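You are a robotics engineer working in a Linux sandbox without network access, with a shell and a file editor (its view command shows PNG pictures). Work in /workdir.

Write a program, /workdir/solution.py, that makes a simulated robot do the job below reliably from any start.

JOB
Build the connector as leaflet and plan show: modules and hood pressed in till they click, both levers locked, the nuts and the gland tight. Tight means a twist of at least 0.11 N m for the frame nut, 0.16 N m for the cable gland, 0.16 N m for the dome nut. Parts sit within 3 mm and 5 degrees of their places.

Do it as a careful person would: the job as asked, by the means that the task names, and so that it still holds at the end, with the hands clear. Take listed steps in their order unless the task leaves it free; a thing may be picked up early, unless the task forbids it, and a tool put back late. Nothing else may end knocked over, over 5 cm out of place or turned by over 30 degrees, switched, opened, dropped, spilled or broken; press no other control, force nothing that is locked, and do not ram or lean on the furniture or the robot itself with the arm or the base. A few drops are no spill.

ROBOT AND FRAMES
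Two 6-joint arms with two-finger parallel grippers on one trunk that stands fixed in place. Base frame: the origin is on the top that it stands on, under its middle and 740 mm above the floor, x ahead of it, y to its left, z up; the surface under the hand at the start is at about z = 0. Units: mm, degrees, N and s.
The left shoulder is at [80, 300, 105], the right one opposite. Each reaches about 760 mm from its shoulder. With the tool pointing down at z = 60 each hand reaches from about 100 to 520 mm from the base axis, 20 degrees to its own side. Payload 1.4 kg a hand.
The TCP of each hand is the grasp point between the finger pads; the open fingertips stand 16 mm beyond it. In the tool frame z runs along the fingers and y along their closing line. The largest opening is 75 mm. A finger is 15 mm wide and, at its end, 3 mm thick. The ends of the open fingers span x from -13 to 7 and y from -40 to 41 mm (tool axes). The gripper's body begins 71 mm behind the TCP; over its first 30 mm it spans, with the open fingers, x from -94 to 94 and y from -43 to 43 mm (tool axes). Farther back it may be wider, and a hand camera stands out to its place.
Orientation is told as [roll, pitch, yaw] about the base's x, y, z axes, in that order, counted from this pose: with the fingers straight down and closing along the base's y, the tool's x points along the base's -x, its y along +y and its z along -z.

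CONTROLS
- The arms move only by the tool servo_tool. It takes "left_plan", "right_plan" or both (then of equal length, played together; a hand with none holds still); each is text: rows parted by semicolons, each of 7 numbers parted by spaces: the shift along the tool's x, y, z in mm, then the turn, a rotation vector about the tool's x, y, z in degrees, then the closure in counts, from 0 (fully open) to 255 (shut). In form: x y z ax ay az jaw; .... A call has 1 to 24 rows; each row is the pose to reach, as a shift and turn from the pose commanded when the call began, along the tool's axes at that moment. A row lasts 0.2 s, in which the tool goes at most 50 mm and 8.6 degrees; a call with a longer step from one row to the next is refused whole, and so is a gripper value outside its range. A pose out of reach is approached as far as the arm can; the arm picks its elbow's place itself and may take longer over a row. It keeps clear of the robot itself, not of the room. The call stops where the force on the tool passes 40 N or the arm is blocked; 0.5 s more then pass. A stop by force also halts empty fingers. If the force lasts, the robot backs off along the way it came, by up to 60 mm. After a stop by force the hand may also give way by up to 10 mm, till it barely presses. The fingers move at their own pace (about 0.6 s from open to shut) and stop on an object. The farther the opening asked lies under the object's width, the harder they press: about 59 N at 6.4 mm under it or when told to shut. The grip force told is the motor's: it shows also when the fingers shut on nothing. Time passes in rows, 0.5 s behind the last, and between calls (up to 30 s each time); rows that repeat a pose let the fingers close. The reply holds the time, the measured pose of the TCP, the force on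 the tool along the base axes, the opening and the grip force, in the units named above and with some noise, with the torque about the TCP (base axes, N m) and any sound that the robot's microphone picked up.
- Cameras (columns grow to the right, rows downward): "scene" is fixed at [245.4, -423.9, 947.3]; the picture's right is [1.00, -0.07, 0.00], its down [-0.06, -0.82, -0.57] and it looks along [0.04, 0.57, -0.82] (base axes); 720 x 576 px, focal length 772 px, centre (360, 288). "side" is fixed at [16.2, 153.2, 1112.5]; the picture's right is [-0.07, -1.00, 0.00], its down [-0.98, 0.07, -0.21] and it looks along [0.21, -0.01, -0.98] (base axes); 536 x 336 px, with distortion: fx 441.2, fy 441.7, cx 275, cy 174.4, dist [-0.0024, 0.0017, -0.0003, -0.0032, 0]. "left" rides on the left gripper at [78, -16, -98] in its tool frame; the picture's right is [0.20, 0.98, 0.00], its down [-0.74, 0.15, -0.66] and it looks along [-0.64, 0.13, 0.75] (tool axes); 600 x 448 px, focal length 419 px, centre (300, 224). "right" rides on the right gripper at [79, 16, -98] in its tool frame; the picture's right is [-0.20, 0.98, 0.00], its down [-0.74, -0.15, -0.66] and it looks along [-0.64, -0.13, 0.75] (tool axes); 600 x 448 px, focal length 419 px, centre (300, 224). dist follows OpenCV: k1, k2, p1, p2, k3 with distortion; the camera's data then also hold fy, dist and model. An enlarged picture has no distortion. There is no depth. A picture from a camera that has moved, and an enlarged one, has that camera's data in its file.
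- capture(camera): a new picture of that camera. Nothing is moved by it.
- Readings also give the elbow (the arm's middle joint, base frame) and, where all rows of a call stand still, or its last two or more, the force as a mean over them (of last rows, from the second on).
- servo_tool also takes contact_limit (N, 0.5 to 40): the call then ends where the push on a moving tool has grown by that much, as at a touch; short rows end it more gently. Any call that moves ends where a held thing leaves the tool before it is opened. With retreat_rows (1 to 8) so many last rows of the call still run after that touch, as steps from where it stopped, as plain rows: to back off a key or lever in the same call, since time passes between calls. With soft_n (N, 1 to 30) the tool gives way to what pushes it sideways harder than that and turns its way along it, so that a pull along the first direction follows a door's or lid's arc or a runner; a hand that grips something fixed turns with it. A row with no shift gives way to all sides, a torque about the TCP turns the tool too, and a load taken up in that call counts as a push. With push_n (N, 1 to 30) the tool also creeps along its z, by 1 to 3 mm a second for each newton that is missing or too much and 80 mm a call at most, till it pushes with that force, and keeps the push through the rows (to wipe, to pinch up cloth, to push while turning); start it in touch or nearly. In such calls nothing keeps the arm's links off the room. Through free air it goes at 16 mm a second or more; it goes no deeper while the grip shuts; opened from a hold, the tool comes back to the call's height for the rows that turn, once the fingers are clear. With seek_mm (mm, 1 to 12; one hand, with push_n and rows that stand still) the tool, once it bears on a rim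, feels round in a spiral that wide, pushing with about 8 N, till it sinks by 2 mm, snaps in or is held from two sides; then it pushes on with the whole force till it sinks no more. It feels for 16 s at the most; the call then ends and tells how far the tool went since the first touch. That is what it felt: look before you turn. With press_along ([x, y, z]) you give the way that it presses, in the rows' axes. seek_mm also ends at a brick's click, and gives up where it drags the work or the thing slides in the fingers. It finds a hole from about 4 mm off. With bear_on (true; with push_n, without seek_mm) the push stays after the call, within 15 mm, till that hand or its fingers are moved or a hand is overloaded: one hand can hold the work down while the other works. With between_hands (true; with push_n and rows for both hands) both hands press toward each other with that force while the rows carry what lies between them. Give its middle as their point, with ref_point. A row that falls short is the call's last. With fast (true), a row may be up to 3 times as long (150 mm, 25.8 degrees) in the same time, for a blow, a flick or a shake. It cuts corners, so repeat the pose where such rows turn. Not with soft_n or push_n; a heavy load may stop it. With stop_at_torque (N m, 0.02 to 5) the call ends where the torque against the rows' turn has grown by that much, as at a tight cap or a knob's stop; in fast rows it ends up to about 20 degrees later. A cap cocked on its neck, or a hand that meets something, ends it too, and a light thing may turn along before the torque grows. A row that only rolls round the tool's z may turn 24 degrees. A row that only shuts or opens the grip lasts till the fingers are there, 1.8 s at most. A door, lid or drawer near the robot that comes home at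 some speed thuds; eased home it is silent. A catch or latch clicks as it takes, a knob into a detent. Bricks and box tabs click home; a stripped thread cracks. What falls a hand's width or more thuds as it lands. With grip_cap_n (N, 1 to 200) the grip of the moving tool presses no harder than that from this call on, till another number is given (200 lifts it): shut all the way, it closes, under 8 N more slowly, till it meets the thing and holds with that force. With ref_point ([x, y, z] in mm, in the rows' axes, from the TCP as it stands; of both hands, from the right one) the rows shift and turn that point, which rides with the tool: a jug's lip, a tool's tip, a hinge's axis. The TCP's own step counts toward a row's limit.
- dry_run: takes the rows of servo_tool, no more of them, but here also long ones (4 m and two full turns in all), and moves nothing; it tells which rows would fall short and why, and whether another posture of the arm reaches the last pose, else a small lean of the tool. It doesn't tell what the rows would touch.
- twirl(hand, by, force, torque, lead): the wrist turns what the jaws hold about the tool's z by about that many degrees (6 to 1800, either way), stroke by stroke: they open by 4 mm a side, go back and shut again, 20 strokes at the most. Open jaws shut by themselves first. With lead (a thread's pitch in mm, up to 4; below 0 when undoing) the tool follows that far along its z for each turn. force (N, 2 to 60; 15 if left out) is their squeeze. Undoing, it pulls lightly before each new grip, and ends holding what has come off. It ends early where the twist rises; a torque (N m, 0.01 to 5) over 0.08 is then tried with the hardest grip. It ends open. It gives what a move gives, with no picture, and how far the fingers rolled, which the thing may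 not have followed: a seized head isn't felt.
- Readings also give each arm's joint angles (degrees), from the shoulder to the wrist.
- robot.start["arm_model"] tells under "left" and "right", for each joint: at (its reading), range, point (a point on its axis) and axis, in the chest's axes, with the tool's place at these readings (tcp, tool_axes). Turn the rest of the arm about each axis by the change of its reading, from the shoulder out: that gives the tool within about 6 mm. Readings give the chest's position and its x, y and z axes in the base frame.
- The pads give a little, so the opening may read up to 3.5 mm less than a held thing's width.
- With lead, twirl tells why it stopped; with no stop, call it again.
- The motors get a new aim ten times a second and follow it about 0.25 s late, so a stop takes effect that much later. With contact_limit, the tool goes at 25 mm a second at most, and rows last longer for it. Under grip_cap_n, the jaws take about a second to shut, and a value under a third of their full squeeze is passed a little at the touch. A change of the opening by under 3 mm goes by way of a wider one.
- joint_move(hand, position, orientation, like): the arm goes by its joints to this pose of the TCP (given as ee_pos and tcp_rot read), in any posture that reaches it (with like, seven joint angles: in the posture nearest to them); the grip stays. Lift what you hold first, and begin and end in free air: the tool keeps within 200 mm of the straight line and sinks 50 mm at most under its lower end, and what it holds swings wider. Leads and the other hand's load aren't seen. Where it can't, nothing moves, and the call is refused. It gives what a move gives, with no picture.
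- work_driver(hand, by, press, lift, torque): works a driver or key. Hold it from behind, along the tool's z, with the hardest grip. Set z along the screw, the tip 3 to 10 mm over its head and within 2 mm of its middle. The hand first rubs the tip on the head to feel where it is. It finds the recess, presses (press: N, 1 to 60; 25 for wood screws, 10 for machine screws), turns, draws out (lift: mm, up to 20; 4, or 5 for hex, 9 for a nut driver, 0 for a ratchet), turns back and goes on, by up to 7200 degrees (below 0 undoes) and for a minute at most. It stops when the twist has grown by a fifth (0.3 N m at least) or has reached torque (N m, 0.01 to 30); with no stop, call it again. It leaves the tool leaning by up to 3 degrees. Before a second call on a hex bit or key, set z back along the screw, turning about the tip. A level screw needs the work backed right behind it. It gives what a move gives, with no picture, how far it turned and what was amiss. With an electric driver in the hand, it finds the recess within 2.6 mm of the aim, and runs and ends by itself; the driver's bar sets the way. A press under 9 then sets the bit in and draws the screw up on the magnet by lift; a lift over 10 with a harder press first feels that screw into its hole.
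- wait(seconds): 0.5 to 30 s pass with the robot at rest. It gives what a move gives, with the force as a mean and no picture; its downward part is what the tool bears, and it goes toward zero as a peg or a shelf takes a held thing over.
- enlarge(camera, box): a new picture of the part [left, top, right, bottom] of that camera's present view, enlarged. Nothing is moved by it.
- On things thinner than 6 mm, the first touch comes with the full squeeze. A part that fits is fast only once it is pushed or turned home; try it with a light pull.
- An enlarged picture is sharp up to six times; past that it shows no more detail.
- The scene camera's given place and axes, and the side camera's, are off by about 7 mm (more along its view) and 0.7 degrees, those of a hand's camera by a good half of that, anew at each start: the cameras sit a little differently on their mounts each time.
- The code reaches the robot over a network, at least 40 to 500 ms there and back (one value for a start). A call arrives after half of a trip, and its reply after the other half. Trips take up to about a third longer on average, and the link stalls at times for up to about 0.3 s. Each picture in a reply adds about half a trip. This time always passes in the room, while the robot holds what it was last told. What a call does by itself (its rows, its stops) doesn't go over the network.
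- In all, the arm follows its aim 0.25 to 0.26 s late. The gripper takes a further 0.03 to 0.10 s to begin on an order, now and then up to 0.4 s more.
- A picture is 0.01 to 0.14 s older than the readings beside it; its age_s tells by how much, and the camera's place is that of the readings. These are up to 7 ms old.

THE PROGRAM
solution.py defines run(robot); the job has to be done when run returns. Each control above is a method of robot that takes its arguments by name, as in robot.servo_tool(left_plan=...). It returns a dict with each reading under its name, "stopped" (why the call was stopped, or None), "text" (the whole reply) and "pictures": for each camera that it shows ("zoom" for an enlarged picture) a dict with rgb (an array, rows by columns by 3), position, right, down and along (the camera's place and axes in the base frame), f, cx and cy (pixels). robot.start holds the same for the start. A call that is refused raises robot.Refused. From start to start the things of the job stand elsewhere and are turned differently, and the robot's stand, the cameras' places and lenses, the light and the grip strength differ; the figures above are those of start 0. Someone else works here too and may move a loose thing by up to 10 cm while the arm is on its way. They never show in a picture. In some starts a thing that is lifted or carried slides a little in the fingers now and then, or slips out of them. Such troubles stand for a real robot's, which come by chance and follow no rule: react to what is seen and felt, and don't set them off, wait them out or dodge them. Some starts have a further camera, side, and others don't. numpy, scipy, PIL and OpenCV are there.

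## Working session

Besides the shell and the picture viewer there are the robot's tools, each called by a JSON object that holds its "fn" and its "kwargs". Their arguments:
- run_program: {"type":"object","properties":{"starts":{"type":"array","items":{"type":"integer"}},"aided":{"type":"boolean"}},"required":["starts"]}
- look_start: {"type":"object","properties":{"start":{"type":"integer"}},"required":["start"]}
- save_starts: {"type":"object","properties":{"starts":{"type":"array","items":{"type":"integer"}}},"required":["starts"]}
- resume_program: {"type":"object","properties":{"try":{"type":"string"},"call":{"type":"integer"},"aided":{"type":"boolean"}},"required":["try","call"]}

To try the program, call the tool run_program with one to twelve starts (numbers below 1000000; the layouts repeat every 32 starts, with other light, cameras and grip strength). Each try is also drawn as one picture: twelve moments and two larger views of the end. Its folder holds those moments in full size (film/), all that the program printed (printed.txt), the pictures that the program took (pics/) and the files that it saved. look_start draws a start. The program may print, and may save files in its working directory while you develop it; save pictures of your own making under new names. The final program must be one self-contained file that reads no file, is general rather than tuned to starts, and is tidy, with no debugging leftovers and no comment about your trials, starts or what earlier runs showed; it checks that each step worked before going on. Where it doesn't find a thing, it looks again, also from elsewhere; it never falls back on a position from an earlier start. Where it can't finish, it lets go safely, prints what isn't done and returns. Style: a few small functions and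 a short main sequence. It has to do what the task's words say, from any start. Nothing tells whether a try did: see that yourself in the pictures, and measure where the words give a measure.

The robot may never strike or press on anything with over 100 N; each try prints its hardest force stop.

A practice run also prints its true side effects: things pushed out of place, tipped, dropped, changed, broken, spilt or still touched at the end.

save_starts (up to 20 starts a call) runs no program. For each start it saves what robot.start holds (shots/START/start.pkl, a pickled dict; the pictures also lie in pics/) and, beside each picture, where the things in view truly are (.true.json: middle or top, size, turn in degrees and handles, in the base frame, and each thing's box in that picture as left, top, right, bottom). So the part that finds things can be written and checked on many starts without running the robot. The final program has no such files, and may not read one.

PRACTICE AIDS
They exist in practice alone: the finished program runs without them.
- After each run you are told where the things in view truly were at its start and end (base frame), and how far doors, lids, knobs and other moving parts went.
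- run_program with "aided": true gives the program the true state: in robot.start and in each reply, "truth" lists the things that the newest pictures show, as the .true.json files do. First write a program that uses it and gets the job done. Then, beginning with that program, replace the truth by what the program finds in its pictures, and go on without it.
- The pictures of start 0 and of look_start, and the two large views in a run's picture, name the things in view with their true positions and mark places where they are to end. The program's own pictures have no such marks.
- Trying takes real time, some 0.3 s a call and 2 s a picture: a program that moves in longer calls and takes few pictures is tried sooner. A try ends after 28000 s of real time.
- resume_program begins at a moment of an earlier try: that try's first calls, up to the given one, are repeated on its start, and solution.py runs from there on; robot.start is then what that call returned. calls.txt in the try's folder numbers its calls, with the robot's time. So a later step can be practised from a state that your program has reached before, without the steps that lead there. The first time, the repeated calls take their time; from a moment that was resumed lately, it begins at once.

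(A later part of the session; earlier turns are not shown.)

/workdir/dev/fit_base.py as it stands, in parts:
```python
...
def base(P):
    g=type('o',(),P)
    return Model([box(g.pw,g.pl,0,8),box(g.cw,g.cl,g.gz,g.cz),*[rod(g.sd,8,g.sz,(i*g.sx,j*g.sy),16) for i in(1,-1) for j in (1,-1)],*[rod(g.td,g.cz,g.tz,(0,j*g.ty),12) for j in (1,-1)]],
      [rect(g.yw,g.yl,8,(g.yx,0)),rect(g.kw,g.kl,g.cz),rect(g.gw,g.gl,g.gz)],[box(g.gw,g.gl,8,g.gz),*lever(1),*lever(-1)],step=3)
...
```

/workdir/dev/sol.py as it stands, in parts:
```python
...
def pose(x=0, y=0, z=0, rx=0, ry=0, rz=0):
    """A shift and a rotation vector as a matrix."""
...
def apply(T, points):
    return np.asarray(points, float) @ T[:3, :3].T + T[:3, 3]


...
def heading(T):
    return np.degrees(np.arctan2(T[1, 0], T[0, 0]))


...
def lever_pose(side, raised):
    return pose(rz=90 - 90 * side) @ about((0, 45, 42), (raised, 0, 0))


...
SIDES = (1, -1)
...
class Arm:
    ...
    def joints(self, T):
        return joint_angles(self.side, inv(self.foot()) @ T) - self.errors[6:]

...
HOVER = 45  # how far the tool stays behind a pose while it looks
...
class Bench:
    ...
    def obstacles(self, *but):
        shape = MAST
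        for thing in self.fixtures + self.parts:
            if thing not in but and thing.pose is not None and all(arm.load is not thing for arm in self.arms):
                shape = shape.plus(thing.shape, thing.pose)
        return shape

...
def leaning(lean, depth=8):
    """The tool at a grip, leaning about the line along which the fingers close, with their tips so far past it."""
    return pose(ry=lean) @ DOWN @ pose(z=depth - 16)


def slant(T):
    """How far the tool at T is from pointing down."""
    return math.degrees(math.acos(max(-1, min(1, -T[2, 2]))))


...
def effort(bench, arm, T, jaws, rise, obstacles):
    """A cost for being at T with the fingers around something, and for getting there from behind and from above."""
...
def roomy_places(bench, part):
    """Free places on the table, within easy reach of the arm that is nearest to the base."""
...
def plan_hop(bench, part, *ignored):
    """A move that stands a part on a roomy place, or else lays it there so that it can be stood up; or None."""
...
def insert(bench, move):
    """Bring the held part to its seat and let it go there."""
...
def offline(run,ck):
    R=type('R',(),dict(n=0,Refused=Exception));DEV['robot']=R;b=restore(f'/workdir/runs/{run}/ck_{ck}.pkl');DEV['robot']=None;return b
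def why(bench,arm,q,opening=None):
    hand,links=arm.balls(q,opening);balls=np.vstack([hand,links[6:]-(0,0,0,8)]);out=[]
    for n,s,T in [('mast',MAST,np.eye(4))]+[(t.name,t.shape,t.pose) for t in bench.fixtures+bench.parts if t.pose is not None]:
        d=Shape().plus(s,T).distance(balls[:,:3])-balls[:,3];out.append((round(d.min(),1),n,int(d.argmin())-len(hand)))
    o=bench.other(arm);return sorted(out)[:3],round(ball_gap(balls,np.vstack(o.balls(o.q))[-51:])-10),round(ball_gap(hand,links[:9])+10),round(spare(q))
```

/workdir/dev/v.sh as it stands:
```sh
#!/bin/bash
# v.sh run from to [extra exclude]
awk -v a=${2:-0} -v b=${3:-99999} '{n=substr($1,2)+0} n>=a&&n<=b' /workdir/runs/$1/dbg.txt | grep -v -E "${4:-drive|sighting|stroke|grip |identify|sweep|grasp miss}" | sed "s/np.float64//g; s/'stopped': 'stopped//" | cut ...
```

{"fn": "run_program", "kwargs": {"starts": [101,104,111,127,116,108], "aided": true}}

```text
start 101: the program ran to its end; ended at 1868 s after 1104 calls; force stops 0; side effects: none; picture: runs/048_start101/film.png
truly, at the start (base frame, mm): module frame middle [410.0, 402.0, 11.0], turned -175.0 degrees; sealing bung middle [407.0, -292.0, 20.0], turned 56.0 degrees; frame nut middle [217.0, 235.0, 13.0], turned 15.0 degrees; frame nut middle [464.0, 283.0, 13.0], turned 128.0 degrees; power module middle [406.0, -139.0, 18.0], turned -97.0 degrees; air module middle [187.0, -228.0, 18.0], turned 148.0 degrees; signal module middle [342.0, -315.0, 18.0], turned -99.0 degrees; signal module middle [404.0, 37.0, 18.0], turned 159.0 degrees; air module middle [434.0, -370.0, 18.0], turned 22.0 degrees; power module middle [133.0, -47.0, 18.0], turned -11.0 degrees; connector hood middle [335.0, 212.0, 33.0], turned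 -159.0 degrees; cable gland middle [390.0, -26.0, 16.0], turned 84.0 degrees; dome nut middle [357.0, -215.0, 11.0], turned -93.0 degrees; module holder middle [263.0, -265.0, 9.0], turned -90.0 degrees; module plan middle [567.0, -249.0, 89.0], turned -93.0 degrees; right locking lever middle [283.0, -99.0, 41.0], turned to 35.0 degrees (shut 0.0, open 35.0)
truly, at the end (base frame, mm): module frame middle [283.0, -10.0, 67.0], turned 90.0 degrees; sealing bung middle [283.0, -10.0, 145.0], turned 119.0 degrees; frame nut middle [283.0, 54.0, 83.0], turned -124.0 degrees; frame nut middle [283.0, -73.0, 83.0], turned 98.0 degrees; power module middle [283.0, 32.0, 78.0], turned -90.0 degrees; air module middle [283.0, -36.0, 78.0], turned -90.0 degrees; signal module middle [283.0, -2.0, 78.0], turned -90.0 degrees; signal module middle [283.0, -19.0, 78.0], turned -90.0 degrees; air module middle [283.0, 15.0, 78.0], turned 90.0 degrees; power module middle [283.0, -53.0, 78.0], turned -90.0 degrees; connector hood middle [283.0, -10.0, 91.0], turned 90.0 degrees; cable gland middle [283.0, -10.0, 131.0], turned 59.0 degrees; dome nut middle [283.0, -10.0, 146.0], turned -57.0 degrees
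truly, parts that move: right locking lever turns from 0 (shut) to 35 (open) degrees: 35 at the start, -0 to 35 on the way, 0 at the end; left locking lever turns from 0 (shut) to 35 (open) degrees: 35 at the start, -0 to 35 on the way, 0 at the end
Trouble: the frame nut is not in its place
The connector is built.
calls 1104 clock 1867.7 cpu 138

start 104: the program ran to its end; ended at 2279 s after 1209 calls; force stops 0; side effects: none; picture: runs/048_start104/film.png
truly, at the start (base frame, mm): module frame middle [176.0, 148.0, 11.0], turned -82.0 degrees; sealing bung middle [156.0, -54.0, 20.0], turned -72.0 degrees; frame nut middle [217.0, 319.0, 13.0], turned 39.0 degrees; frame nut middle [246.0, 208.0, 13.0], turned -80.0 degrees; power module middle [242.0, -18.0, 26.0], turned -28.0 degrees; air module middle [116.0, -190.0, 18.0], turned 0.0 degrees; signal module middle [329.0, -235.0, 18.0], turned -84.0 degrees; signal module middle [188.0, -169.0, 18.0], turned -85.0 degrees; air module middle [487.0, -428.0, 18.0], turned 18.0 degrees; power module middle [162.0, 11.0, 18.0], turned 44.0 degrees; connector hood middle [366.0, 153.0, 33.0], turned 117.0 degrees; cable gland middle [376.0, -22.0, 16.0], turned -58.0 degrees; dome nut middle [87.0, -100.0, 11.0], turned -106.0 degrees; module holder middle [263.0, -265.0, 9.0], turned -90.0 degrees; leaflet middle [588.0, 204.0, 133.0], turned -92.0 degrees; right locking lever middle [283.0, -99.0, 41.0], turned to 35.0 degrees (shut 0.0, open 35.0)
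truly, at the end (base frame, mm): module frame middle [283.0, -10.0, 67.0], turned -90.0 degrees; sealing bung middle [283.0, -10.0, 145.0], turned -72.0 degrees; frame nut middle [283.0, -73.0, 83.0], turned -118.0 degrees; frame nut middle [283.0, 54.0, 83.0], turned -157.0 degrees; power module middle [283.0, 33.0, 78.0], turned -90.0 degrees; air module middle [283.0, -35.0, 78.0], turned 91.0 degrees; signal module middle [283.0, -18.0, 78.0], turned -90.0 degrees; signal module middle [283.0, -1.0, 78.0], turned -89.0 degrees; air module middle [283.0, 16.0, 78.0], turned 90.0 degrees; power module middle [282.0, -52.0, 79.0], turned 90.0 degrees; connector hood middle [283.0, -10.0, 91.0], turned 90.0 degrees; cable gland middle [283.0, -10.0, 131.0], turned -90.0 degrees; dome nut middle [283.0, -10.0, 146.0], turned -73.0 degrees
truly, parts that move: right locking lever turns from 0 (shut) to 35 (open) degrees: 35 at the start, -0 to 35 on the way, 0 at the end; left locking lever turns from 0 (shut) to 35 (open) degrees: 35 at the start, 0.3 to 35 on the way, 0.3 at the end
Trouble: the signal module does not go in
Trouble: the signal module has shifted in the fingers
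Trouble: the gland was missed
The connector is built.
calls 1209 clock 2279.0 cpu 149

start 111: the program ran to its end; ended at 1469 s after 973 calls; force stops 0; side effects: none; picture: runs/048_start111/film.png
truly, at the start (base frame, mm): module frame middle [110.0, -125.0, 11.0], turned 173.0 degrees; sealing bung middle [594.0, -306.0, 20.0], turned 111.0 degrees; frame nut middle [-2.0, -95.0, 13.0], turned -16.0 degrees; frame nut middle [182.0, 7.0, 13.0], turned -175.0 degrees; power module middle [351.0, -404.0, 18.0], turned -20.0 degrees; air module middle [594.0, -363.0, 18.0], turned -134.0 degrees; signal module middle [704.0, -379.0, 18.0], turned 58.0 degrees; signal module middle [241.0, -236.0, 7.0], turned -75.0 degrees; air module middle [556.0, -329.0, 18.0], turned -114.0 degrees; power module middle [323.0, -356.0, 18.0], turned -125.0 degrees; connector hood middle [344.0, -62.0, 33.0], turned -24.0 degrees; cable gland middle [309.0, -444.0, 16.0], turned -164.0 degrees; dome nut middle [312.0, -538.0, 11.0], turned 11.0 degrees; leaflet middle [484.0, 77.0, 133.0], turned -44.0 degrees; module holder middle [515.0, -426.0, 9.0], turned -45.0 degrees; right locking lever middle [411.0, -294.0, 41.0], turned to 35.0 degrees (shut 0.0, open 35.0)
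truly, at the end (base frame, mm): module frame middle [348.0, -231.0, 67.0], turned 135.0 degrees; sealing bung middle [148.0, 35.0, 20.0], turned -176.0 degrees; frame nut middle [394.0, -276.0, 83.0], turned 24.0 degrees; frame nut middle [304.0, -186.0, 83.0], turned 91.0 degrees; power module middle [318.0, -201.0, 78.0], turned -45.0 degrees; air module middle [330.0, -213.0, 78.0], turned 135.0 degrees; signal module middle [354.0, -237.0, 78.0], turned 135.0 degrees; signal module middle [342.0, -225.0, 78.0], turned -45.0 degrees; air module middle [366.0, -249.0, 78.0], turned -45.0 degrees; power module middle [378.0, -261.0, 78.0], turned 135.0 degrees; connector hood middle [349.0, -231.0, 91.0], turned -45.0 degrees; cable gland middle [309.0, -444.0, 16.0], turned -164.0 degrees; dome nut middle [312.0, -538.0, 11.0], turned 11.0 degrees
truly, parts that move: right locking lever turns from 0 (shut) to 35 (open) degrees: 35 at the start, 35 to 35 on the way, 35 at the end; left locking lever turns from 0 (shut) to 35 (open) degrees: 35 at the start, -0 to 35 on the way, -0 at the end
Trouble: the air module has shifted in the fingers
Trouble: the air module cannot be got at
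Trouble: the fingers cannot get at a lever
Trouble: the fingers cannot get at a lever
Trouble: the fingers cannot get at a lever
Trouble: the fingers cannot get at a lever
Trouble: the fingers cannot get at a lever
Trouble: the fingers cannot get at a lever
Trouble: the fingers cannot get at a lever
Not done, as the fingers cannot get at a lever: right lever, gland, bung, dome nut.
calls 973 clock 1468.9 cpu 125

start 127: the program ran to its end; ended at 2763 s after 2328 calls; force stops 0; side effects: none; picture: runs/048_start127/film.png
truly, at the start (base frame, mm): module frame middle [160.0, 89.0, 11.0], turned 94.0 degrees; sealing bung middle [444.0, -4.0, 20.0], turned 53.0 degrees; frame nut middle [409.0, 456.0, 13.0], turned 154.0 degrees; frame nut middle [423.0, 170.0, 13.0], turned -155.0 degrees; power module middle [335.0, -61.0, 18.0], turned 145.0 degrees; air module middle [256.0, -336.0, 18.0], turned 168.0 degrees; signal module middle [117.0, -145.0, 18.0], turned -42.0 degrees; signal module middle [328.0, 116.0, 26.0], turned -92.0 degrees; air module middle [190.0, -14.0, 7.0], turned 125.0 degrees; power module middle [379.0, 188.0, 18.0], turned 111.0 degrees; connector hood middle [373.0, 291.0, 33.0], turned 175.0 degrees; cable gland middle [385.0, 107.0, 16.0], turned -57.0 degrees; dome nut middle [388.0, -308.0, 11.0], turned -97.0 degrees; left locking lever middle [283.0, 179.0, 41.0], turned to 35.0 degrees (shut 0.0, open 35.0); leaflet middle [587.0, 245.0, 133.0], turned -91.0 degrees; module holder middle [263.0, -165.0, 9.0], turned -90.0 degrees
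truly, at the end (base frame, mm): module frame middle [283.0, 90.0, 67.0], turned 90.0 degrees; sealing bung middle [444.0, -4.0, 20.0], turned 53.0 degrees; frame nut middle [283.0, 27.0, 83.0], turned 57.0 degrees; frame nut middle [283.0, 154.0, 83.0], turned 150.0 degrees; power module middle [335.0, -61.0, 18.0], turned 145.0 degrees; air module middle [283.0, 116.0, 78.0], turned -90.0 degrees; signal module middle [283.0, 99.0, 78.0], turned -90.0 degrees; signal module middle [283.0, 82.0, 78.0], turned -90.0 degrees; air module middle [128.0, 123.0, 7.0], turned -92.0 degrees; power module middle [283.0, 133.0, 78.0], turned 90.0 degrees; connector hood middle [373.0, 291.0, 33.0], turned 175.0 degrees; cable gland middle [385.0, 107.0, 16.0], turned -57.0 degrees; dome nut middle [388.0, -308.0, 11.0], turned -97.0 degrees; leaflet middle [587.0, 245.0, 133.0], turned -91.0 degrees
truly, parts that move: left locking lever turns from 0 (shut) to 35 (open) degrees: 35 at the start, 35 to 35 on the way, 35 at the end; right locking lever turns from 0 (shut) to 35 (open) degrees: 35 at the start, 35 to 35 on the way, 35 at the end
Trouble: the frame nut is not where it was
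Trouble: the air module could not be brought within reach
Trouble: the air module could not be brought within reach
Trouble: the air module could not be brought within reach
Trouble: the air module could not be brought within reach
Trouble: the air module could not be brought within reach
Trouble: the air module could not be brought within reach
Trouble: the air module could not be brought within reach
Not done, as the air module could not be brought within reach: module E, module F, hood, left lever, right lever, gland, bung, dome nut.
calls 2328 clock 2763.3 cpu 358

start 116: the program ran to its end; ended at 1907 s after 1117 calls; force stops 0; side effects: none; picture: runs/048_start116/film.png
truly, at the start (base frame, mm): module frame middle [394.0, 138.0, 11.0], turned 123.0 degrees; sealing bung middle [406.0, -63.0, 20.0], turned 48.0 degrees; frame nut middle [420.0, 282.0, 13.0], turned -6.0 degrees; frame nut middle [220.0, 390.0, 13.0], turned 57.0 degrees; power module middle [362.0, -5.0, 7.0], turned 146.0 degrees; air module middle [310.0, -376.0, 18.0], turned -21.0 degrees; signal module middle [232.0, -360.0, 18.0], turned -10.0 degrees; signal module middle [197.0, -227.0, 18.0], turned 22.0 degrees; air module middle [310.0, -325.0, 18.0], turned -147.0 degrees; power module middle [200.0, 65.0, 7.0], turned 142.0 degrees; connector hood middle [292.0, 279.0, 33.0], turned 13.0 degrees; cable gland middle [407.0, -1.0, 16.0], turned -117.0 degrees; dome nut middle [114.0, -37.0, 11.0], turned -81.0 degrees; left locking lever middle [283.0, 179.0, 41.0], turned to 35.0 degrees (shut 0.0, open 35.0); leaflet middle [609.0, 246.0, 133.0], turned -87.0 degrees; module plan middle [552.0, -156.0, 89.0], turned -85.0 degrees
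truly, at the end (base frame, mm): module frame middle [283.0, 90.0, 67.0], turned 90.0 degrees; sealing bung middle [283.0, 90.0, 145.0], turned 49.0 degrees; frame nut middle [283.0, 27.0, 83.0], turned -41.0 degrees; power module middle [283.0, 48.0, 78.0], turned -90.0 degrees; air module middle [283.0, 65.0, 78.0], turned 89.0 degrees; signal module middle [283.0, 82.0, 78.0], turned 90.0 degrees; signal module middle [283.0, 99.0, 78.0], turned 90.0 degrees; air module middle [283.0, 116.0, 78.0], turned -89.0 degrees; power module middle [283.0, 133.0, 78.0], turned 90.0 degrees; connector hood middle [283.0, 90.0, 91.0], turned -90.0 degrees; cable gland middle [283.0, 90.0, 131.0], turned -59.0 degrees; dome nut middle [283.0, 90.0, 146.0], turned -20.0 degrees
truly, parts that move: left locking lever turns from 0 (shut) to 35 (open) degrees: 35 at the start, -0 to 35 on the way, 0 at the end; right locking lever turns from 0 (shut) to 35 (open) degrees: 35 at the start, 0.1 to 35 on the way, 0.1 at the end
The connector is built.
calls 1117 clock 1906.8 cpu 132

start 108: the program ran to its end; ended at 1580 s after 1070 calls; force stops 0; side effects: none; picture: runs/048_start108/film.png
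truly, at the start (base frame, mm): module frame middle [101.0, 582.0, 11.0], turned 166.0 degrees; sealing bung middle [412.0, 315.0, 20.0], turned 22.0 degrees; frame nut middle [294.0, 634.0, 13.0], turned 36.0 degrees; frame nut middle [193.0, 407.0, 13.0], turned -52.0 degrees; power module middle [360.0, 117.0, 18.0], turned -89.0 degrees; air module middle [204.0, 327.0, 7.0], turned -11.0 degrees; signal module middle [284.0, -111.0, 18.0], turned 152.0 degrees; signal module middle [104.0, -4.0, 18.0], turned -113.0 degrees; air module middle [191.0, 46.0, 18.0], turned -129.0 degrees; power module middle [191.0, 168.0, 18.0], turned -17.0 degrees; connector hood middle [335.0, 512.0, 33.0], turned -16.0 degrees; cable gland middle [426.0, 157.0, 16.0], turned -79.0 degrees; dome nut middle [182.0, -59.0, 11.0], turned 127.0 degrees; left locking lever middle [283.0, 379.0, 41.0], turned to 35.0 degrees (shut 0.0, open 35.0); right locking lever middle [283.0, 201.0, 41.0], turned to 35.0 degrees (shut 0.0, open 35.0); leaflet middle [609.0, 467.0, 133.0], turned -85.0 degrees
truly, at the end (base frame, mm): module frame middle [283.0, 290.0, 67.0], turned -90.0 degrees; sealing bung middle [283.0, 290.0, 145.0], turned -39.0 degrees; frame nut middle [283.0, 227.0, 83.0], turned -89.0 degrees; frame nut middle [283.0, 354.0, 83.0], turned -173.0 degrees; power module middle [283.0, 247.0, 78.0], turned -90.0 degrees; air module middle [283.0, 264.0, 78.0], turned -90.0 degrees; signal module middle [283.0, 281.0, 78.0], turned 90.0 degrees; signal module middle [283.0, 298.0, 78.0], turned -90.0 degrees; air module middle [283.0, 315.0, 78.0], turned 90.0 degrees; power module middle [283.0, 332.0, 78.0], turned 90.0 degrees; connector hood middle [283.0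, 290.0, 91.0], turned -90.0 degrees; cable gland middle [283.0, 290.0, 131.0], turned -1.0 degrees; dome nut middle [283.0, 290.0, 146.0], turned -172.0 degrees
truly, parts that move: left locking lever turns from 0 (shut) to 35 (open) degrees: 35 at the start, -0 to 35 on the way, -0 at the end; right locking lever turns from 0 (shut) to 35 (open) degrees: 35 at the start, -0 to 35 on the way, 0 at the end
The connector is built.
calls 1070 clock 1579.7 cpu 146
```

```bash
cd /workdir; cp -r src src_048; dev/v.sh 048_start127 0 1100 "drive|sighting|stroke|grip |sweep|end |work|lower|identify|grasp miss" | tail -70
```

```text
#863 permits 3 every row is in reach
#864 permits 3 every row is in reach
#864 move air module False air module left (30.6, 40.6) 0.00 0.00 [132.7 65.6 7.05]
#867 part air module 1.05 [1.08 -0.70 -1.18 0.91 -0.03 1.37]
#875 gripped 29.90 30.60 [-0.27 -0.63 -1.32 0.18 -0.06 0.15] [0.80 0.70 0.00]
#878 load air module 0.76 [-1.74 -0.23 -2.24 -0.38 1.95 -0.01] 29.90
#884 permits 3 every row is in reach
#885 permits 3 every row is in reach
#885 move air module False air module left (30.6, 40.6) 0.00 0.00 [132.7 65.6 7.05]
#888 part air module 1.01 [0.71 0.73 0.00 0.35 -0.05 1.36]
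#895 gripped 30.10 30.60 [1.21 -0.36 0.45 -0.07 -0.03 0.02] [-0.80 3.60 -1.00]
#898 load air module 0.88 [-2.03 -0.23 -0.04 -0.68 3.31 0.01] 30.10
#905 permits 3 every row is in reach
#906 permits 3 every row is in reach
#906 move air module False air module left (30.6, 40.6) 0.00 0.00 [132.7 65.6 7.05]
#909 part air module 1.05 [0.87 0.01 1.14 -0.29 -0.11 1.37]
#915 gripped 30.10 30.60 [0.05 0.67 0.22 -0.10 -0.15 -0.14] [0.40 -0.30 1.30]
#918 load air module 1.11 [6.76 -0.00 0.31 -0.22 -8.35 1.17] 30.10
#923 permits 3 every row is in reach
#924 permits 3 every row is in reach
#924 move air module False air module left (30.6, 40.6) 0.00 0.00 [132.7 65.6 7.05]
#927 part air module 0.99 [-0.15 1.87 3.18 -0.35 0.55 1.03]
#936 gripped 30.00 30.60 [-0.03 0.10 0.64 0.08 -0.13 -0.08] [-0.40 1.30 0.60]
#939 load air module 0.88 [2.14 -0.15 0.44 -0.07 -1.35 -0.09] 30.00
#945 permits 3 every row is in reach
#946 permits 3 every row is in reach
#946 move air module False air module left (30.6, 40.6) 0.00 0.00 [132.7 65.6 7.05]
#949 part air module 1.02 [0.53 0.64 -0.18 -0.12 -0.26 1.38]
#956 gripped 29.80 30.60 [-0.10 0.25 0.62 -0.07 0.28 -0.01] [0.40 -0.60 0.00]
#959 load air module 0.91 [-1.68 -0.53 -0.86 -1.18 3.59 -0.11] 29.80
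#966 permits 3 every row is in reach
#967 permits 3 every row is in reach
#967 move air module False air module left (30.6, 40.6) 0.00 0.00 [132.7 65.6 7.05]
#970 part air module 0.96 [-1.75 0.04 0.82 0.66 -0.61 -0.01]
#979 gripped 30.00 30.60 [0.58 -0.39 0.87 0.01 0.22 -0.20] [0.90 -1.10 0.90]
#982 load air module 0.90 [2.59 0.02 1.49 0.11 0.36 0.38] 30.00
#989 permits 3 every row is in reach
#990 permits 3 every row is in reach
#990 move air module False air module left (30.6, 40.6) 0.00 0.00 [132.7 65.6 7.05]
#993 part air module 1.02 [0.76 -0.24 0.66 -0.11 -0.10 1.35]
#999 gripped 30.10 30.60 [1.05 0.62 0.29 0.10 0.22 0.08] [-1.00 0.30 0.30]
#1002 load air module 0.78 [-1.81 -0.32 -1.31 -0.54 1.67 -0.03] 30.10
#1009 permits 3 every row is in reach
#1010 permits 3 every row is in reach
#1010 move air module False air module left (30.6, 40.6) 0.00 0.00 [132.7 65.6 7.05]
#1013 part air module 0.97 [-1.34 0.50 1.64 0.87 -0.47 0.13]
#1022 gripped 30.20 30.60 [1.45 -0.52 0.26 -0.01 -0.12 0.19] [-0.80 0.50 -0.10]
#1025 load air module 0.97 [0.58 -0.19 0.89 -0.44 3.48 0.32] 30.20
#1029 TROUBLE the air module could not be brought within reach
#1031 permits 3 every row is in reach
#1032 permits 3 every row is in reach
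#1032 move air module False air module right (30.6, 40.6) 0.00 0.00 [150.2 -59.6 7.05]
#1035 part air module 0.90 [-1.86 -0.07 0.38 0.54 -1.02 0.64]
#1045 gripped 29.90 30.60 [0.02 -0.68 0.67 -0.10 0.14 0.04] [-0.50 0.80 0.30]
#1048 load air module 0.89 [2.69 0.44 -0.97 0.16 3.05 -0.63] 29.90
#1054 permits 3 every row is in reach
#1055 permits 3 every row is in reach
#1055 move air module False air module right (30.6, 40.6) 0.00 0.00 [150.2 -59.6 7.05]
#1058 part air module 0.85 [-0.57 -1.23 -1.57 -0.23 0.65 -0.17]
#1065 gripped 30.00 30.60 [-1.05 0.21 -0.36 0.06 -0.08 -0.02] [0.70 -0.80 0.10]
#1068 load air module 0.85 [1.73 0.51 0.10 0.02 1.20 -0.04] 30.00
#1075 permits 3 every row is in reach
#1076 permits 3 every row is in reach
#1076 move air module False air module right (30.6, 40.6) 0.00 0.00 [150.2 -59.6 7.05]
#1079 part air module 0.87 [0.14 -1.86 -3.18 -0.05 1.01 -0.16]
#1088 gripped 29.70 30.60 [0.73 -0.30 1.11 0.21 0.16 0.09] [0.70 -0.10 -0.20]
#1091 load air module 0.85 [1.02 0.47 -0.96 -0.10 0.94 -0.19] 29.70
#1097 permits 3 every row is in reach
#1098 permits 3 every row is in reach
#1098 move air module False air module right (30.6, 40.6) 0.00 0.00 [150.2 -59.6 7.05]
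```

```bash
cd /workdir; cat dev/harness.py; ls runs/048_start111 | head -30; grep -h board runs/048_*/dbg.txt | cut -c1-170
```

```text
# ==== dev harness
import sys, pickle, time, io, os, traceback
sys.path.insert(0,'/workdir/dev')
from logr import Log
DEV={'out':None,'robot':None,'n':0}
def _fmt(a):
    if isinstance(a,(float,np.floating)): return '%.2f'%a
    if isinstance(a,np.ndarray): return '['+' '.join(('%.2f'%v if abs(v)<10 else '%.1f'%v) for v in a.ravel())+']'
    return str(a)
def note(*a):
    print(('#%d '%DEV['robot'].n if DEV['robot'] else '')+' '.join(_fmt(x) for x in a),file=DEV['out'] or sys.stdout,flush=True)
def draw(view,items,k=1):
    im=cv2.resize(view.rgb[:,:,::-1],None,fx=k,fy=k,interpolation=cv2.INTER_CUBIC)
    for i,(shape,T) in enumerate(items):
        if T is None: continue
        for u in view.samples(view.edges(shape,T),T)[1]: cv2.circle(im,tuple(((u+.5)*k*16-8).astype(int).tolist()),10,((0,255,0),(255,0,255),(0,255,255))[i%3],-1,cv2.LINE_AA,4)
    return im
def show(name,view,*items):
    if DEV['robot']:
        cv2.imwrite('s%04d_%s.jpg'%(DEV['robot'].n,name),draw(view,items))
        with open('views.pkl','ab') as f: pickle.dump(dict(n=DEV['robot'].n,name=name,png=cv2.imencode('.png',view.rgb)[1],f=view.f,c=view.centre,camera=view.camera,tool=view.tool,q=view.q,opening=view.arm.opening,hand=view.arm.name,poses=[T for _,T in items]),f)
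def saved_views(run):
    f=open(f'/workdir/runs/{run}/views.pkl','rb')
    while True:
        try: d=pickle.load(f)
        except EOFError: return
        yield d
def as_view(d):
    v=View(dict(rgb=cv2.imdecode(d['png'],1),f=d['f'],cx=d['c'][0]+.5,cy=d['c'][1]+.5),d['camera']);v.tool=d['tool'];v.q=d['q'];v.arm=type('A',(),dict(opening=d['opening'],name=d['hand']))
    v.free=~v.cover(finger_shape(round(d['opening'])),v.tool,3);return v
class _P(pickle.Pickler):
    def persistent_id(s,o):
        if o is DEV['robot']: return 'robot'
        if isinstance(o,dict) and 'pictures' in o: return 'none'
        if isinstance(o,(Shape,)) or type(o).__name__=='Kind':
            for k,v in globals().items():
                if v is o: return 'G'+k
            for k,v in KINDS.items():
                if v is o: return 'K'+k
        if isinstance(o,type) and o.__name__ in globals() and globals()[o.__name__] is o and o.__module__==Arm.__module__: return 'G'+o.__name__
class _U(pickle.Unpickler):
    def persistent_load(s,k): return DEV['robot'] if k=='robot' else None if k=='none' else KINDS[k[1:]] if k[0]=='K' else KINDS[k[1:].lower()+' module'].shape if k[1:] in('POWER','AIR','SIGNAL') else globals()[k[1:]]
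def checkpoint(name,bench):
    if DEV['robot']:
        with open('ck_%s.pkl'%name,'wb') as f: _P(f).dump(bench)
        note('CHECKPOINT',name,'clock',DEV['robot'].clock,'cpu',time.process_time())
def restore(path):
    b=_U(open(path,"rb")).load();b.shunned=[];b.barred=getattr(b,"barred",[])
    return b
def begin(robot,n=0):
    robot=Log(robot);robot.n=n;DEV.update(out=open('dbg.txt','w'),robot=robot);return robot
NAMES={'module frame':'frame','connector hood':'hood','cable gland':'gland','sealing bung':'bung'}
def start_no(): return int(os.getcwd().split('start')[-1].split('_')[0])
def true_base(lay):
    from ortho import BY
    return pose(348.5,-231,rz=45) if lay==15 else pose(283,-10 if lay==26 else BY[lay])
def from_truth(bench,lay):
    TR=pickle.load(open('/workdir/truth_all.pkl','rb'))[lay];W=bench.base.pose@inv(true_base(lay))
    bench.fixtures=[t for t in bench.fixtures if t.name!='unsurveyed']
    for t in TR:
        n=NAMES.get(t['name'],t['name'])
        if n in KINDS: bench.parts.append(Part(KINDS[n],W@pose(*t['centre'][:2],t['foot_top_z'][0],rz=t['yaw']-90*(n in('frame','hood')))))
        if n in('leaflet','module plan'): bench.fixtures.append(Thing(n,LEAFLET if n=='leaflet' else PLAN,W@pose(*t['centre'][:2],rz=t['yaw']+90)@pose(-t['size'][1]/2)))
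def resume(robot,path,n):
    robot=begin(robot,n);bench=restore(path)
    for a in bench.arms:
        if a.name+'_ee_pos' in robot.start: a.read(robot.start)
        if a.name+'_ee_pos' in robot.start: a.anchor()
    return robot,bench
def extras(r):
    d={k:(v[:110] if isinstance(v,str) else v) for k,v in r.items() if not any(k.startswith(x) for x in('left_','right_','chest','text','pictures','truth','left joints','right joints','stopped in','clock','arm_model')) and v is not None}
    w=DEV.get('watch')
    if w and 'truth' in r: d['T']=[(*map(int,t['centre']),*((t['now'],) if 'now' in t else (int(t['yaw']),t['tilt']))) for t in r['truth'] if any(n in t['name'] for n in w) and t['centre'][2]>30]
    return d
def offline(run,ck):
    R=type('R',(),dict(n=0,Refused=Exception));DEV['robot']=R;b=restore(f'/workdir/runs/{run}/ck_{ck}.pkl');DEV['robot']=None;return b
def why(bench,arm,q,opening=None):
    hand,links=arm.balls(q,opening);balls=np.vstack([hand,links[6:]-(0,0,0,8)]);out=[]
    for n,s,T in [('mast',MAST,np.eye(4))]+[(t.name,t.shape,t.pose) for t in bench.fixtures+bench.parts if t.pose is not None]:
        d=Shape().plus(s,T).distance(balls[:,:3])-balls[:,3];out.append((round(d.min(),1),n,int(d.argmin())-len(hand)))
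    o=bench.other(arm);return sorted(out)[:3],round(ball_gap(balls,np.vstack(o.balls(o.q))[-51:])-10),round(ball_gap(hand,links[:9])+10),round(spare(q))
calls.txt
ck_00.pkl
ck_01.pkl
ck_02.pkl
ck_03.pkl
ck_04.pkl
ck_05.pkl
ck_06.pkl
ck_07.pkl
ck_08.pkl
ck_09.pkl
ck_10.pkl
ck_11.pkl
ck_12.pkl
ck_13.pkl
dbg.txt
film
film.png
log.pkl
pics
printed.txt
s0025_cal.jpg
s0027_cal.jpg
s0029_cal.jpg
s0031_cal.jpg
s0033_cal.jpg
s0035_cal.jpg
s0037_cal.jpg
s0039_cal.jpg
s0041_cal.jpg
#61 board leaflet 139.90 0.91 [1.43 1.12] [229.8 128.0 1.61 -0.29 0.37 -0.24]
#64 board plan 209.90 0.88 [1.81 1.43] [215.1 -239.6 0.58 -0.14 0.53 -3.55]
#63 board leaflet 108.60 0.79 [1.65 1.46] [214.7 217.6 -0.06 -0.17 0.24 -2.53]
#66 board plan 158.20 0.81 [1.84 1.43] [257.9 -162.2 -2.10 0.00 0.19 5.22]
#62 board leaflet 124.20 0.82 [2.06 1.28] [240.3 173.5 0.34 -0.29 0.43 3.65]
#65 board plan 212.70 0.83 [1.60 1.62] [207.6 -284.9 4.07 -0.44 0.10 -1.99]
#44 board leaflet 60.60 0.85 [2.15 1.62] [221.0 110.4 0.27 -0.51 0.13 -0.63]
#46 board plan 234.60 0.82 [1.25 1.73] [213.9 -254.7 0.29 -0.54 0.37 3.89]
#63 board leaflet 171.60 0.89 [1.91 1.26] [228.8 155.0 3.21 -0.22 0.24 1.95]
#66 board plan 149.90 0.87 [1.98 1.43] [199.8 -253.0 1.71 -0.31 0.04 5.65]
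#63 board leaflet 118.80 0.81 [1.91 1.41] [216.2 163.4 2.20 0.02 0.10 -1.07]
#66 board plan 163.80 0.87 [1.77 1.66] [246.5 -206.6 3.67 0.41 0.24 -12.8]
```

```bash
cd /workdir; dev/v.sh 048_start127 0 860 "drive|sighting|stroke|grip |sweep|end |work|lower|grasp miss|permits|load|gripped|part |seated|pressed" | tail -60
```

```text
#169 identify ['power module', 'dome nut'] [266.9 -171.5 13.3] -> 0.32 power module 0.02 [298.4 -189.0 32.4]
#172 identify ['air module'] [231.2 149.1 21.5] -> 0.35 air module 0.00 [234.5 163.1 7.03]
#173 identify ['air module'] [235.4 -2.96 21.5] -> 0.45 air module -0.00 [233.9 -12.6 15.0]
#174 identify ['air module'] [48.4 -211.8 21.5] -> 0.48 air module 0.01 [71.1 -214.9 7.04]
#175 identify ['air module'] [229.6 28.7 21.5] -> 0.28 air module -0.05 [239.7 38.2 6.69]
#176 identify ['power module', 'dome nut'] [175.3 13.6 13.3] -> 0.09 power module -0.01 [178.5 6.95 15.1]
#181 identify ['air module'] [53.2 -215.4 7.26] -> 0.04 air module 0.00 [78.6 -217.9 7.19]
#184 identify ['air module'] [251.8 -11.8 15.0] -> 0.00 air module -0.00 [234.6 -11.5 14.9]
#189 identify ['air module'] [271.6 -321.6 21.5] -> 0.95 air module 1.00 [271.3 -328.2 0.41]
#190 identify ['power module', 'dome nut'] [273.3 -239.1 13.3] -> 0.27 power module -1.00 [274.9 -240.8 36.8]
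#191 identify ['power module', 'dome nut'] [267.6 -208.7 13.3] -> 0.34 power module -1.00 [273.4 -198.1 39.6]
#192 identify ['power module', 'dome nut'] [289.5 -178.0 13.3] -> 0.24 power module -0.00 [292.4 -162.4 23.9]
#193 identify ['power module', 'dome nut'] [287.4 -105.8 13.3] -> 0.53 power module -1.00 [270.7 -109.4 58.6]
#198 identify ['signal module'] [125.4 -145.2 21.5] -> 1.08 signal module 1.00 [126.2 -144.7 -1.14]
#221 identify ['power module', 'dome nut'] [105.9 -380.3 13.3] -> 0.41 power module 0.40 [114.1 -366.9 6.32]
#222 identify ['power module', 'dome nut'] [113.3 -310.0 13.3] -> 0.17 dome nut -0.01 [94.8 -299.7 17.6]
#223 identify ['power module', 'dome nut'] [112.4 -344.5 13.3] -> 0.20 power module 0.00 [100.2 -332.7 6.92]
#224 identify ['power module', 'dome nut'] [111.8 -284.8 13.3] -> 0.16 power module 0.00 [105.8 -311.9 6.94]
#228 identify ['power module', 'dome nut'] [54.6 55.2 13.3] -> 0.00 power module 0.00 [76.4 48.5 15.3]
#229 identify ['power module', 'dome nut'] [36.7 67.6 13.3] -> 0.00 power module 0.00 [62.2 46.1 15.3]
#236 identify ['power module', 'dome nut'] [509.9 -108.0 13.3] -> 0.09 dome nut -0.00 [499.5 -109.2 17.8]
#237 identify ['power module', 'dome nut'] [507.9 -135.6 13.3] -> 0.17 power module -1.00 [520.6 -141.2 35.2]
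#238 identify ['power module', 'dome nut'] [501.1 -177.9 13.3] -> 0.18 power module -1.00 [513.0 -180.1 35.6]
#239 identify ['power module', 'dome nut'] [496.3 -207.8 13.3] -> 0.39 power module 0.00 [505.7 -230.0 15.1]
#243 identify ['power module', 'dome nut'] [403.7 -282.1 13.3] -> 0.83 dome nut 1.00 [403.1 -292.2 -1.08]
#243 CHECKPOINT 00 clock 437.40 cpu 105.47
#245 move frame True frame left (36.7, 46.7) 0.64 0.00 [280.8 98.7 59.5]
#276 CHECKPOINT 01 clock 468.90 cpu 108.71
#278 move frame nut True frame nut left (16, 26) 0.06 0.00 [278.2 162.2 75.0]
#305 arc left 26
#396 screwed 6.21 True
#401 CHECKPOINT 02 clock 703.90 cpu 114.85
#403 move frame nut True frame nut left (16, 26) 8.98 9.00 [283.3 35.1 75.0]
#406 TROUBLE the frame nut is not where it was
#409 identify ['frame nut'] [390.5 473.1 12.4] -> 0.00 frame nut 0.00 [368.6 472.1 8.22]
#412 identify ['frame nut'] [390.5 473.1 12.4] -> 0.00 frame nut -1.00 [379.2 468.1 25.1]
#415 identify ['frame nut'] [364.7 424.6 15.1] -> 0.72 frame nut 1.00 [362.4 424.4 1.03]
#417 move frame nut True frame nut left (16, 26) 9.16 9.00 [283.3 35.1 75.0]
#444 arc left 26
#541 screwed 6.17 True
#546 CHECKPOINT 03 clock 963.40 cpu 123.14
#546 arc left 26
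#560 screwed 0.00 True
#565 CHECKPOINT 04 clock 987.60 cpu 124.74
#565 arc left 26
#579 screwed 0.05 True
#584 CHECKPOINT 05 clock 1012.00 cpu 126.39
#586 move power module True power module left (30.6, 40.6) 0.96 0.00 [279.0 141.1 71.0]
#629 CHECKPOINT 06 clock 1058.50 cpu 130.88
#633 move air module False air module right (30.6, 40.6) 0.42 0.00 [121.3 -42.9 0.00]
#653 move air module True air module left (30.6, 40.6) 9.00 9.00 [279.7 124.1 71.0]
#684 seek 19.16 [-0.05 0.58 19.2 1.14 -0.23 1.35] [-0.20 1.60 -0.50]
#709 CHECKPOINT 07 clock 1164.80 cpu 139.24
#711 move signal module False signal module left (14, 24) 0.77 0.00 [129.0 512.9 0.00]
#735 move signal module True signal module left (30.6, 40.6) 9.38 9.00 [280.4 107.1 71.0]
#776 CHECKPOINT 08 clock 1241.90 cpu 147.17
#778 move signal module True signal module left (30.6, 40.6) 9.00 9.00 [281.1 90.2 71.0]
#817 CHECKPOINT 09 clock 1287.20 cpu 151.19
#819 move air module False air module left (30.6, 40.6) 0.30 0.00 [132.7 65.6 7.05]
#844 move air module False air module left (30.6, 40.6) 0.00 0.00 [132.7 65.6 7.05]
```

```bash
cd /workdir; cat > /tmp/a.py <<'E'
import sys; sys.path.insert(0,'/workdir/dev')
from sol import *
b=offline('048_start127','09')
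for p in b.parts: print(p.name,p.pose[:3,3].round(),p.pose[:3,:3].round(2)[2],p.seat is not None)
print(b.base.pose[:3,3],[ (t.name,t.pose[:3,3].round()) for t in b.fixtures])
part=[p for p in b.parts if p.name=='air module' and p.seat is None][0]
print(list(roomy_places(b,part)))
m=plan_hop(b,part);print(m.goal.round(2),m.grasp.round(2))
part.pose=m.goal
kind=part.kind
obst=b.obstacles(part)
width,grip=kind.grips[0]
for arm in b.arms:
  for spin in kind.spins:
    G=spin@grip@leaning(45,1)
    print(arm.name,effort(b,arm,part.pose@G,(width,width+10),HOVER,obst),slant(part.pose@G))
    for at in roomy_places(b,part):
        print('   ',at.round(),[round(effort(b,arm,pose(*at,rz=yaw)@G,(width,width+10),HOVER,obst),1) for yaw in range(0,360,45)])
E
python3 /tmp/a.py
```

```text
frame [281.  99.  56.] [0. 0. 1.] True
frame nut [278. 162.  70.] [0. 0. 1.] True
frame nut [283.  35.  70.] [0. 0. 1.] True
power module [279. 141.  60.] [0. 0. 1.] True
air module [210.  -7.   7.] [-1.  0. -0.] False
signal module [281.  90.  60.] [0. 0. 1.] True
signal module [280. 107.  60.] [0. 0. 1.] True
air module [280. 124.  60.] [0. 0. 1.] True
power module [339. -52.  -0.] [-0.   -0.01  1.  ] False
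hood [364. 305.   2.] [ 0.   -0.01  1.  ] False
gland [386. 122.   1.] [0.01 0.01 1.  ] False
bung [445.  12.   0.] [-0.    0.01  1.  ] False
dome nut [ 403. -292.   -1.] [0.   0.02 1.  ] False
[280.76  98.66   0.  ] [('table', array([0., 0., 0.])), ('base', array([281.,  99.,   0.])), ('holder', array([ 271., -158.,    0.])), ('walls', array([281.,  99.,   0.])), ('leaflet', array([486., 271.,   0.])), ('plan', array([531., -97.,   0.]))]
[array([137.51, -72.24]), array([342.43, 431.4 ]), array([265.68, 473.35]), array([339.42, 506.34]), array([203.92, 515.9 ]), array([132.69,  47.66]), array([128.98, 512.89]), array([ 110.55, -148.39]), array([129.67, 122.6 ]), array([191.95, 440.36]), array([396.44, 208.39]), array([416.77, 449.41])]
[[ -0.     1.    -0.   132.69]
 [ -0.    -0.    -1.    65.56]
 [ -1.     0.     0.     7.05]
 [  0.     0.     0.     1.  ]] [[ -0.   0.   1. -15.]
 [  0.   1.   0.   0.]
 [ -1.   0.  -0.  26.]
 [  0.   0.   0.   1.]]
left inf 135.0
    [138. -72.] [inf, inf, inf, inf, inf, inf, inf, inf]
    [342. 431.] [inf, inf, inf, np.float64(2.1), inf, inf, inf, inf]
    [266. 473.] [inf, inf, inf, np.float64(2.1), np.float64(2.7), inf, inf, inf]
    [339. 506.] [inf, inf, inf, np.float64(2.1), inf, inf, inf, inf]
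    [204. 516.] [inf, inf, inf, np.float64(2.7), np.float64(2.1), inf, inf, np.float64(2.0)]
    [133.  48.] [inf, inf, inf, inf, inf, inf, inf, inf]
    [129. 513.] [np.float64(3.0), inf, inf, inf, np.float64(2.0), inf, inf, np.float64(2.1)]
    [ 111. -148.] [inf, inf, inf, inf, inf, inf, inf, inf]
    [130. 123.] [inf, inf, inf, inf, np.float64(2.2), inf, inf, inf]
    [192. 440.] [inf, inf, inf, np.float64(2.1), np.float64(2.1), inf, np.float64(2.2), inf]
    [396. 208.] [inf, inf, inf, inf, inf, inf, inf, inf]
    [417. 449.] [inf, inf, inf, np.float64(2.2), inf, inf, inf, inf]
left inf 45.0
    [138. -72.] [inf, inf, inf, inf, inf, inf, inf, inf]
    [342. 431.] [inf, inf, inf, inf, inf, inf, inf, np.float64(2.1)]
    [266. 473.] [np.float64(2.7), inf, inf, inf, inf, inf, inf, np.float64(2.1)]
    [339. 506.] [inf, inf, inf, inf, inf, inf, inf, np.float64(2.1)]
    [204. 516.] [np.float64(2.1), inf, inf, np.float64(2.0), inf, inf, inf, np.float64(2.7)]
    [133.  48.] [inf, inf, inf, inf, inf, inf, inf, inf]
    [129. 513.] [np.float64(2.0), inf, inf, np.float64(2.1), np.float64(3.0), inf, inf, inf]
    [ 111. -148.] [inf, inf, inf, inf, inf, inf, inf, inf]
    [130. 123.] [np.float64(2.2), inf, inf, inf, inf, inf, inf, inf]
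    [192. 440.] [np.float64(2.1), inf, np.float64(2.2), inf, inf, inf, inf, np.float64(2.1)]
    [396. 208.] [inf, inf, inf, inf, inf, inf, inf, inf]
    [417. 449.] [inf, inf, inf, inf, inf, inf, inf, np.float64(2.2)]
right inf 135.0
    [138. -72.] [inf, inf, inf, inf, inf, inf, inf, inf]
    [342. 431.] [inf, inf, inf, inf, inf, inf, inf, inf]
    [266. 473.] [inf, inf, inf, inf, inf, inf, inf, inf]
    [339. 506.] [inf, inf, inf, inf, inf, inf, inf, inf]
    [204. 516.] [inf, inf, inf, inf, inf, inf, inf, inf]
    [133.  48.] [inf, inf, inf, inf, inf, inf, inf, inf]
    [129. 513.] [inf, inf, inf, inf, inf, inf, inf, inf]
    [ 111. -148.] [inf, inf, inf, inf, np.float64(2.2), inf, inf, np.float64(3.3)]
    [130. 123.] [inf, inf, inf, inf, inf, inf, inf, inf]
    [192. 440.] [inf, inf, inf, inf, inf, inf, inf, inf]
    [396. 208.] [inf, inf, inf, inf, inf, inf, inf, inf]
    [417. 449.] [inf, inf, inf, inf, inf, inf, inf, inf]
right 4.088174176730783 45.0
    [138. -72.] [inf, inf, inf, inf, inf, inf, inf, inf]
    [342. 431.] [inf, inf, inf, inf, inf, inf, inf, inf]
    [266. 473.] [inf, inf, inf, inf, inf, inf, inf, inf]
    [339. 506.] [inf, inf, inf, inf, inf, inf, inf, inf]
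    [204. 516.] [inf, inf, inf, inf, inf, inf, inf, inf]
    [133.  48.] [inf, inf, inf, inf, inf, inf, inf, inf]
    [129. 513.] [inf, inf, inf, inf, inf, inf, inf, inf]
    [ 111. -148.] [np.float64(2.2), inf, inf, np.float64(3.3), inf, inf, inf, inf]
    [130. 123.] [inf, inf, inf, inf, inf, inf, inf, inf]
    [192. 440.] [inf, inf, inf, inf, inf, inf, inf, inf]
    [396. 208.] [inf, inf, inf, inf, inf, inf, inf, inf]
    [417. 449.] [inf, inf, inf, inf, inf, inf, inf, inf]
```

```bash
cd /workdir; dev/v.sh 048_start127 810 860 "drive|sighting|stroke|grip |sweep|end |work|lower|grasp miss" ; cat > /tmp/a.py <<'E'
import sys; sys.path.insert(0,'/workdir/dev')
from sol import *
b=offline('048_start127','09')
part=[p for p in b.parts if p.name=='air module' and p.seat is None][0]
m=plan_hop(b,part);print(m.goal.round(2),m.grasp.round(2))
part.pose=m.goal
m=plan_hop(b,part);print(m.arm.name,m.goal.round(2),m.grasp.round(2))
print(b.barred)
E
python3 /tmp/a.py
```

```text
#810 seated signal module 0.51 [0.00 0.02 10.8 -0.42 -0.09 0.36] 0.52
#815 pressed [-0.45 -2.51 1.57 0.60 -0.13 -0.01] [0.80 -0.80 16.4] snap
#817 CHECKPOINT 09 clock 1287.20 cpu 151.19
#818 permits 3 every row is in reach
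#819 permits 3 every row is in reach
#819 move air module False air module left (30.6, 40.6) 0.30 0.00 [132.7 65.6 7.05]
#822 part air module 0.99 [0.32 -0.02 1.49 -0.44 0.04 0.99]
#831 gripped 29.80 30.60 [0.18 -0.94 1.22 0.27 0.02 0.10] [-1.00 0.10 -0.30]
#834 load air module 0.87 [0.17 -0.18 -0.19 -0.38 -0.12 0.11] 29.80
#841 permits 3 every row is in reach
#842 permits 5 right hand would fall short: row 12, 14, 15, 16 (row 12: the arm would meet the robot's body; short by 18.0 mm and 313.0 degrees; no clear postur
#843 permits 3 every row is in reach
#844 permits 3 every row is in reach
#844 move air module False air module left (30.6, 40.6) 0.00 0.00 [132.7 65.6 7.05]
#847 part air module 1.01 [0.28 0.62 0.68 0.61 -0.03 1.08]
#855 gripped 30.00 30.60 [-0.81 0.05 0.32 -0.23 -0.06 0.05] [0.60 -1.10 0.00]
#858 load air module 0.89 [-1.64 -0.25 -1.58 -0.67 3.54 0.13] 30.00
[[ -0.     1.    -0.   132.69]
 [ -0.    -0.    -1.    65.56]
 [ -1.     0.     0.     7.05]
 [  0.     0.     0.     1.  ]] [[ -0.   0.   1. -15.]
 [  0.   1.   0.   0.]
 [ -1.   0.  -0.  26.]
 [  0.   0.   0.   1.]]
right [[   1.      0.      0.    110.55]
 [   0.      1.      0.   -148.39]
 [   0.      0.      1.      0.  ]
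 [   0.      0.      0.      1.  ]] [[  0.71  -0.     0.71 -10.61]
 [ -0.    -1.    -0.     0.  ]
 [  0.71   0.    -0.71  36.61]
 [  0.     0.     0.     1.  ]]
[(<sol.Arm object at 0x7f2953b6d1d0>, array([ -8.79, -27.31, 147.2 ,  36.69,  89.61,  -1.7 ]))]
```

```bash
cd /workdir; cat > /tmp/a.py <<'E'
import sys; sys.path.insert(0,'/workdir/dev')
from sol import *
b=offline('048_start111','13')
for p in b.parts: print(p.name,p.pose[:3,3].round(),p.seat is not None)
print(b.base.pose[:3,3],heading(b.base.pose),[ (t.name,t.pose[:3,3].round()) for t in b.fixtures],b.raised,b.barred)
side=-1
def grip(raised):
    return pose(*apply(lever_pose(side, raised), (0, 99, 37)), rz=90 - 90 * side)
obst=b.obstacles()
for arm in b.arms:
  for lean,way in product((-15,-5,5,15,25,35),SIDES):
    G=pose(rz=90*way)@leaning(lean*way)
    out=[]
    for raised in (0,35):
        T=b.base.pose@grip(raised)@G
        q=arm.joints(T)
        out.append((round(effort(b,arm,T,(66,73),5,obst),1),q.round(),why(b,arm,q,73) if not np.isnan(q[0]) else None))
    print(arm.name,lean,way,*out,sep='\n   ')
E
python3 /tmp/a.py | sed 's/np.float64//g' | grep -A2 -E "^right|^[a-z ]+ \[|^\[" | cut -c1-200
```

```text
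frame [ 351. -229.   56.] True
frame nut [ 306. -184.   70.] True
frame nut [ 396. -273.   70.] True
power module [ 321. -199.   60.] True
air module [ 369. -246.   60.] True
signal module [ 345. -223.   60.] True
signal module [ 357. -235.   60.] True
air module [ 333. -211.   60.] True
power module [ 381. -258.   60.] True
hood [ 351. -229.   58.] True
gland [ 313. -442.    1.] False
bung [148.  35.   0.] False
dome nut [ 318. -537.    0.] False
[ 351.07 -228.56    0.  ] 45.40523193425024 [('table', array([0., 0., 0.])), ('base', array([ 351., -229.,    0.])), ('holder', array([ 519., -423.,    0.])), ('walls', array([ 351., -229.,    0.])), 
left
   -15
--
right
   -15
   1
--
right
   -15
   -1
--
right
   -5
   1
--
right
   -5
   -1
--
right
   5
   1
--
right
   5
   -1
--
right
   15
   1
--
right
   15
   -1
--
right
   25
   1
--
right
   25
   -1
--
right
   35
   1
--
right
   35
   -1
```

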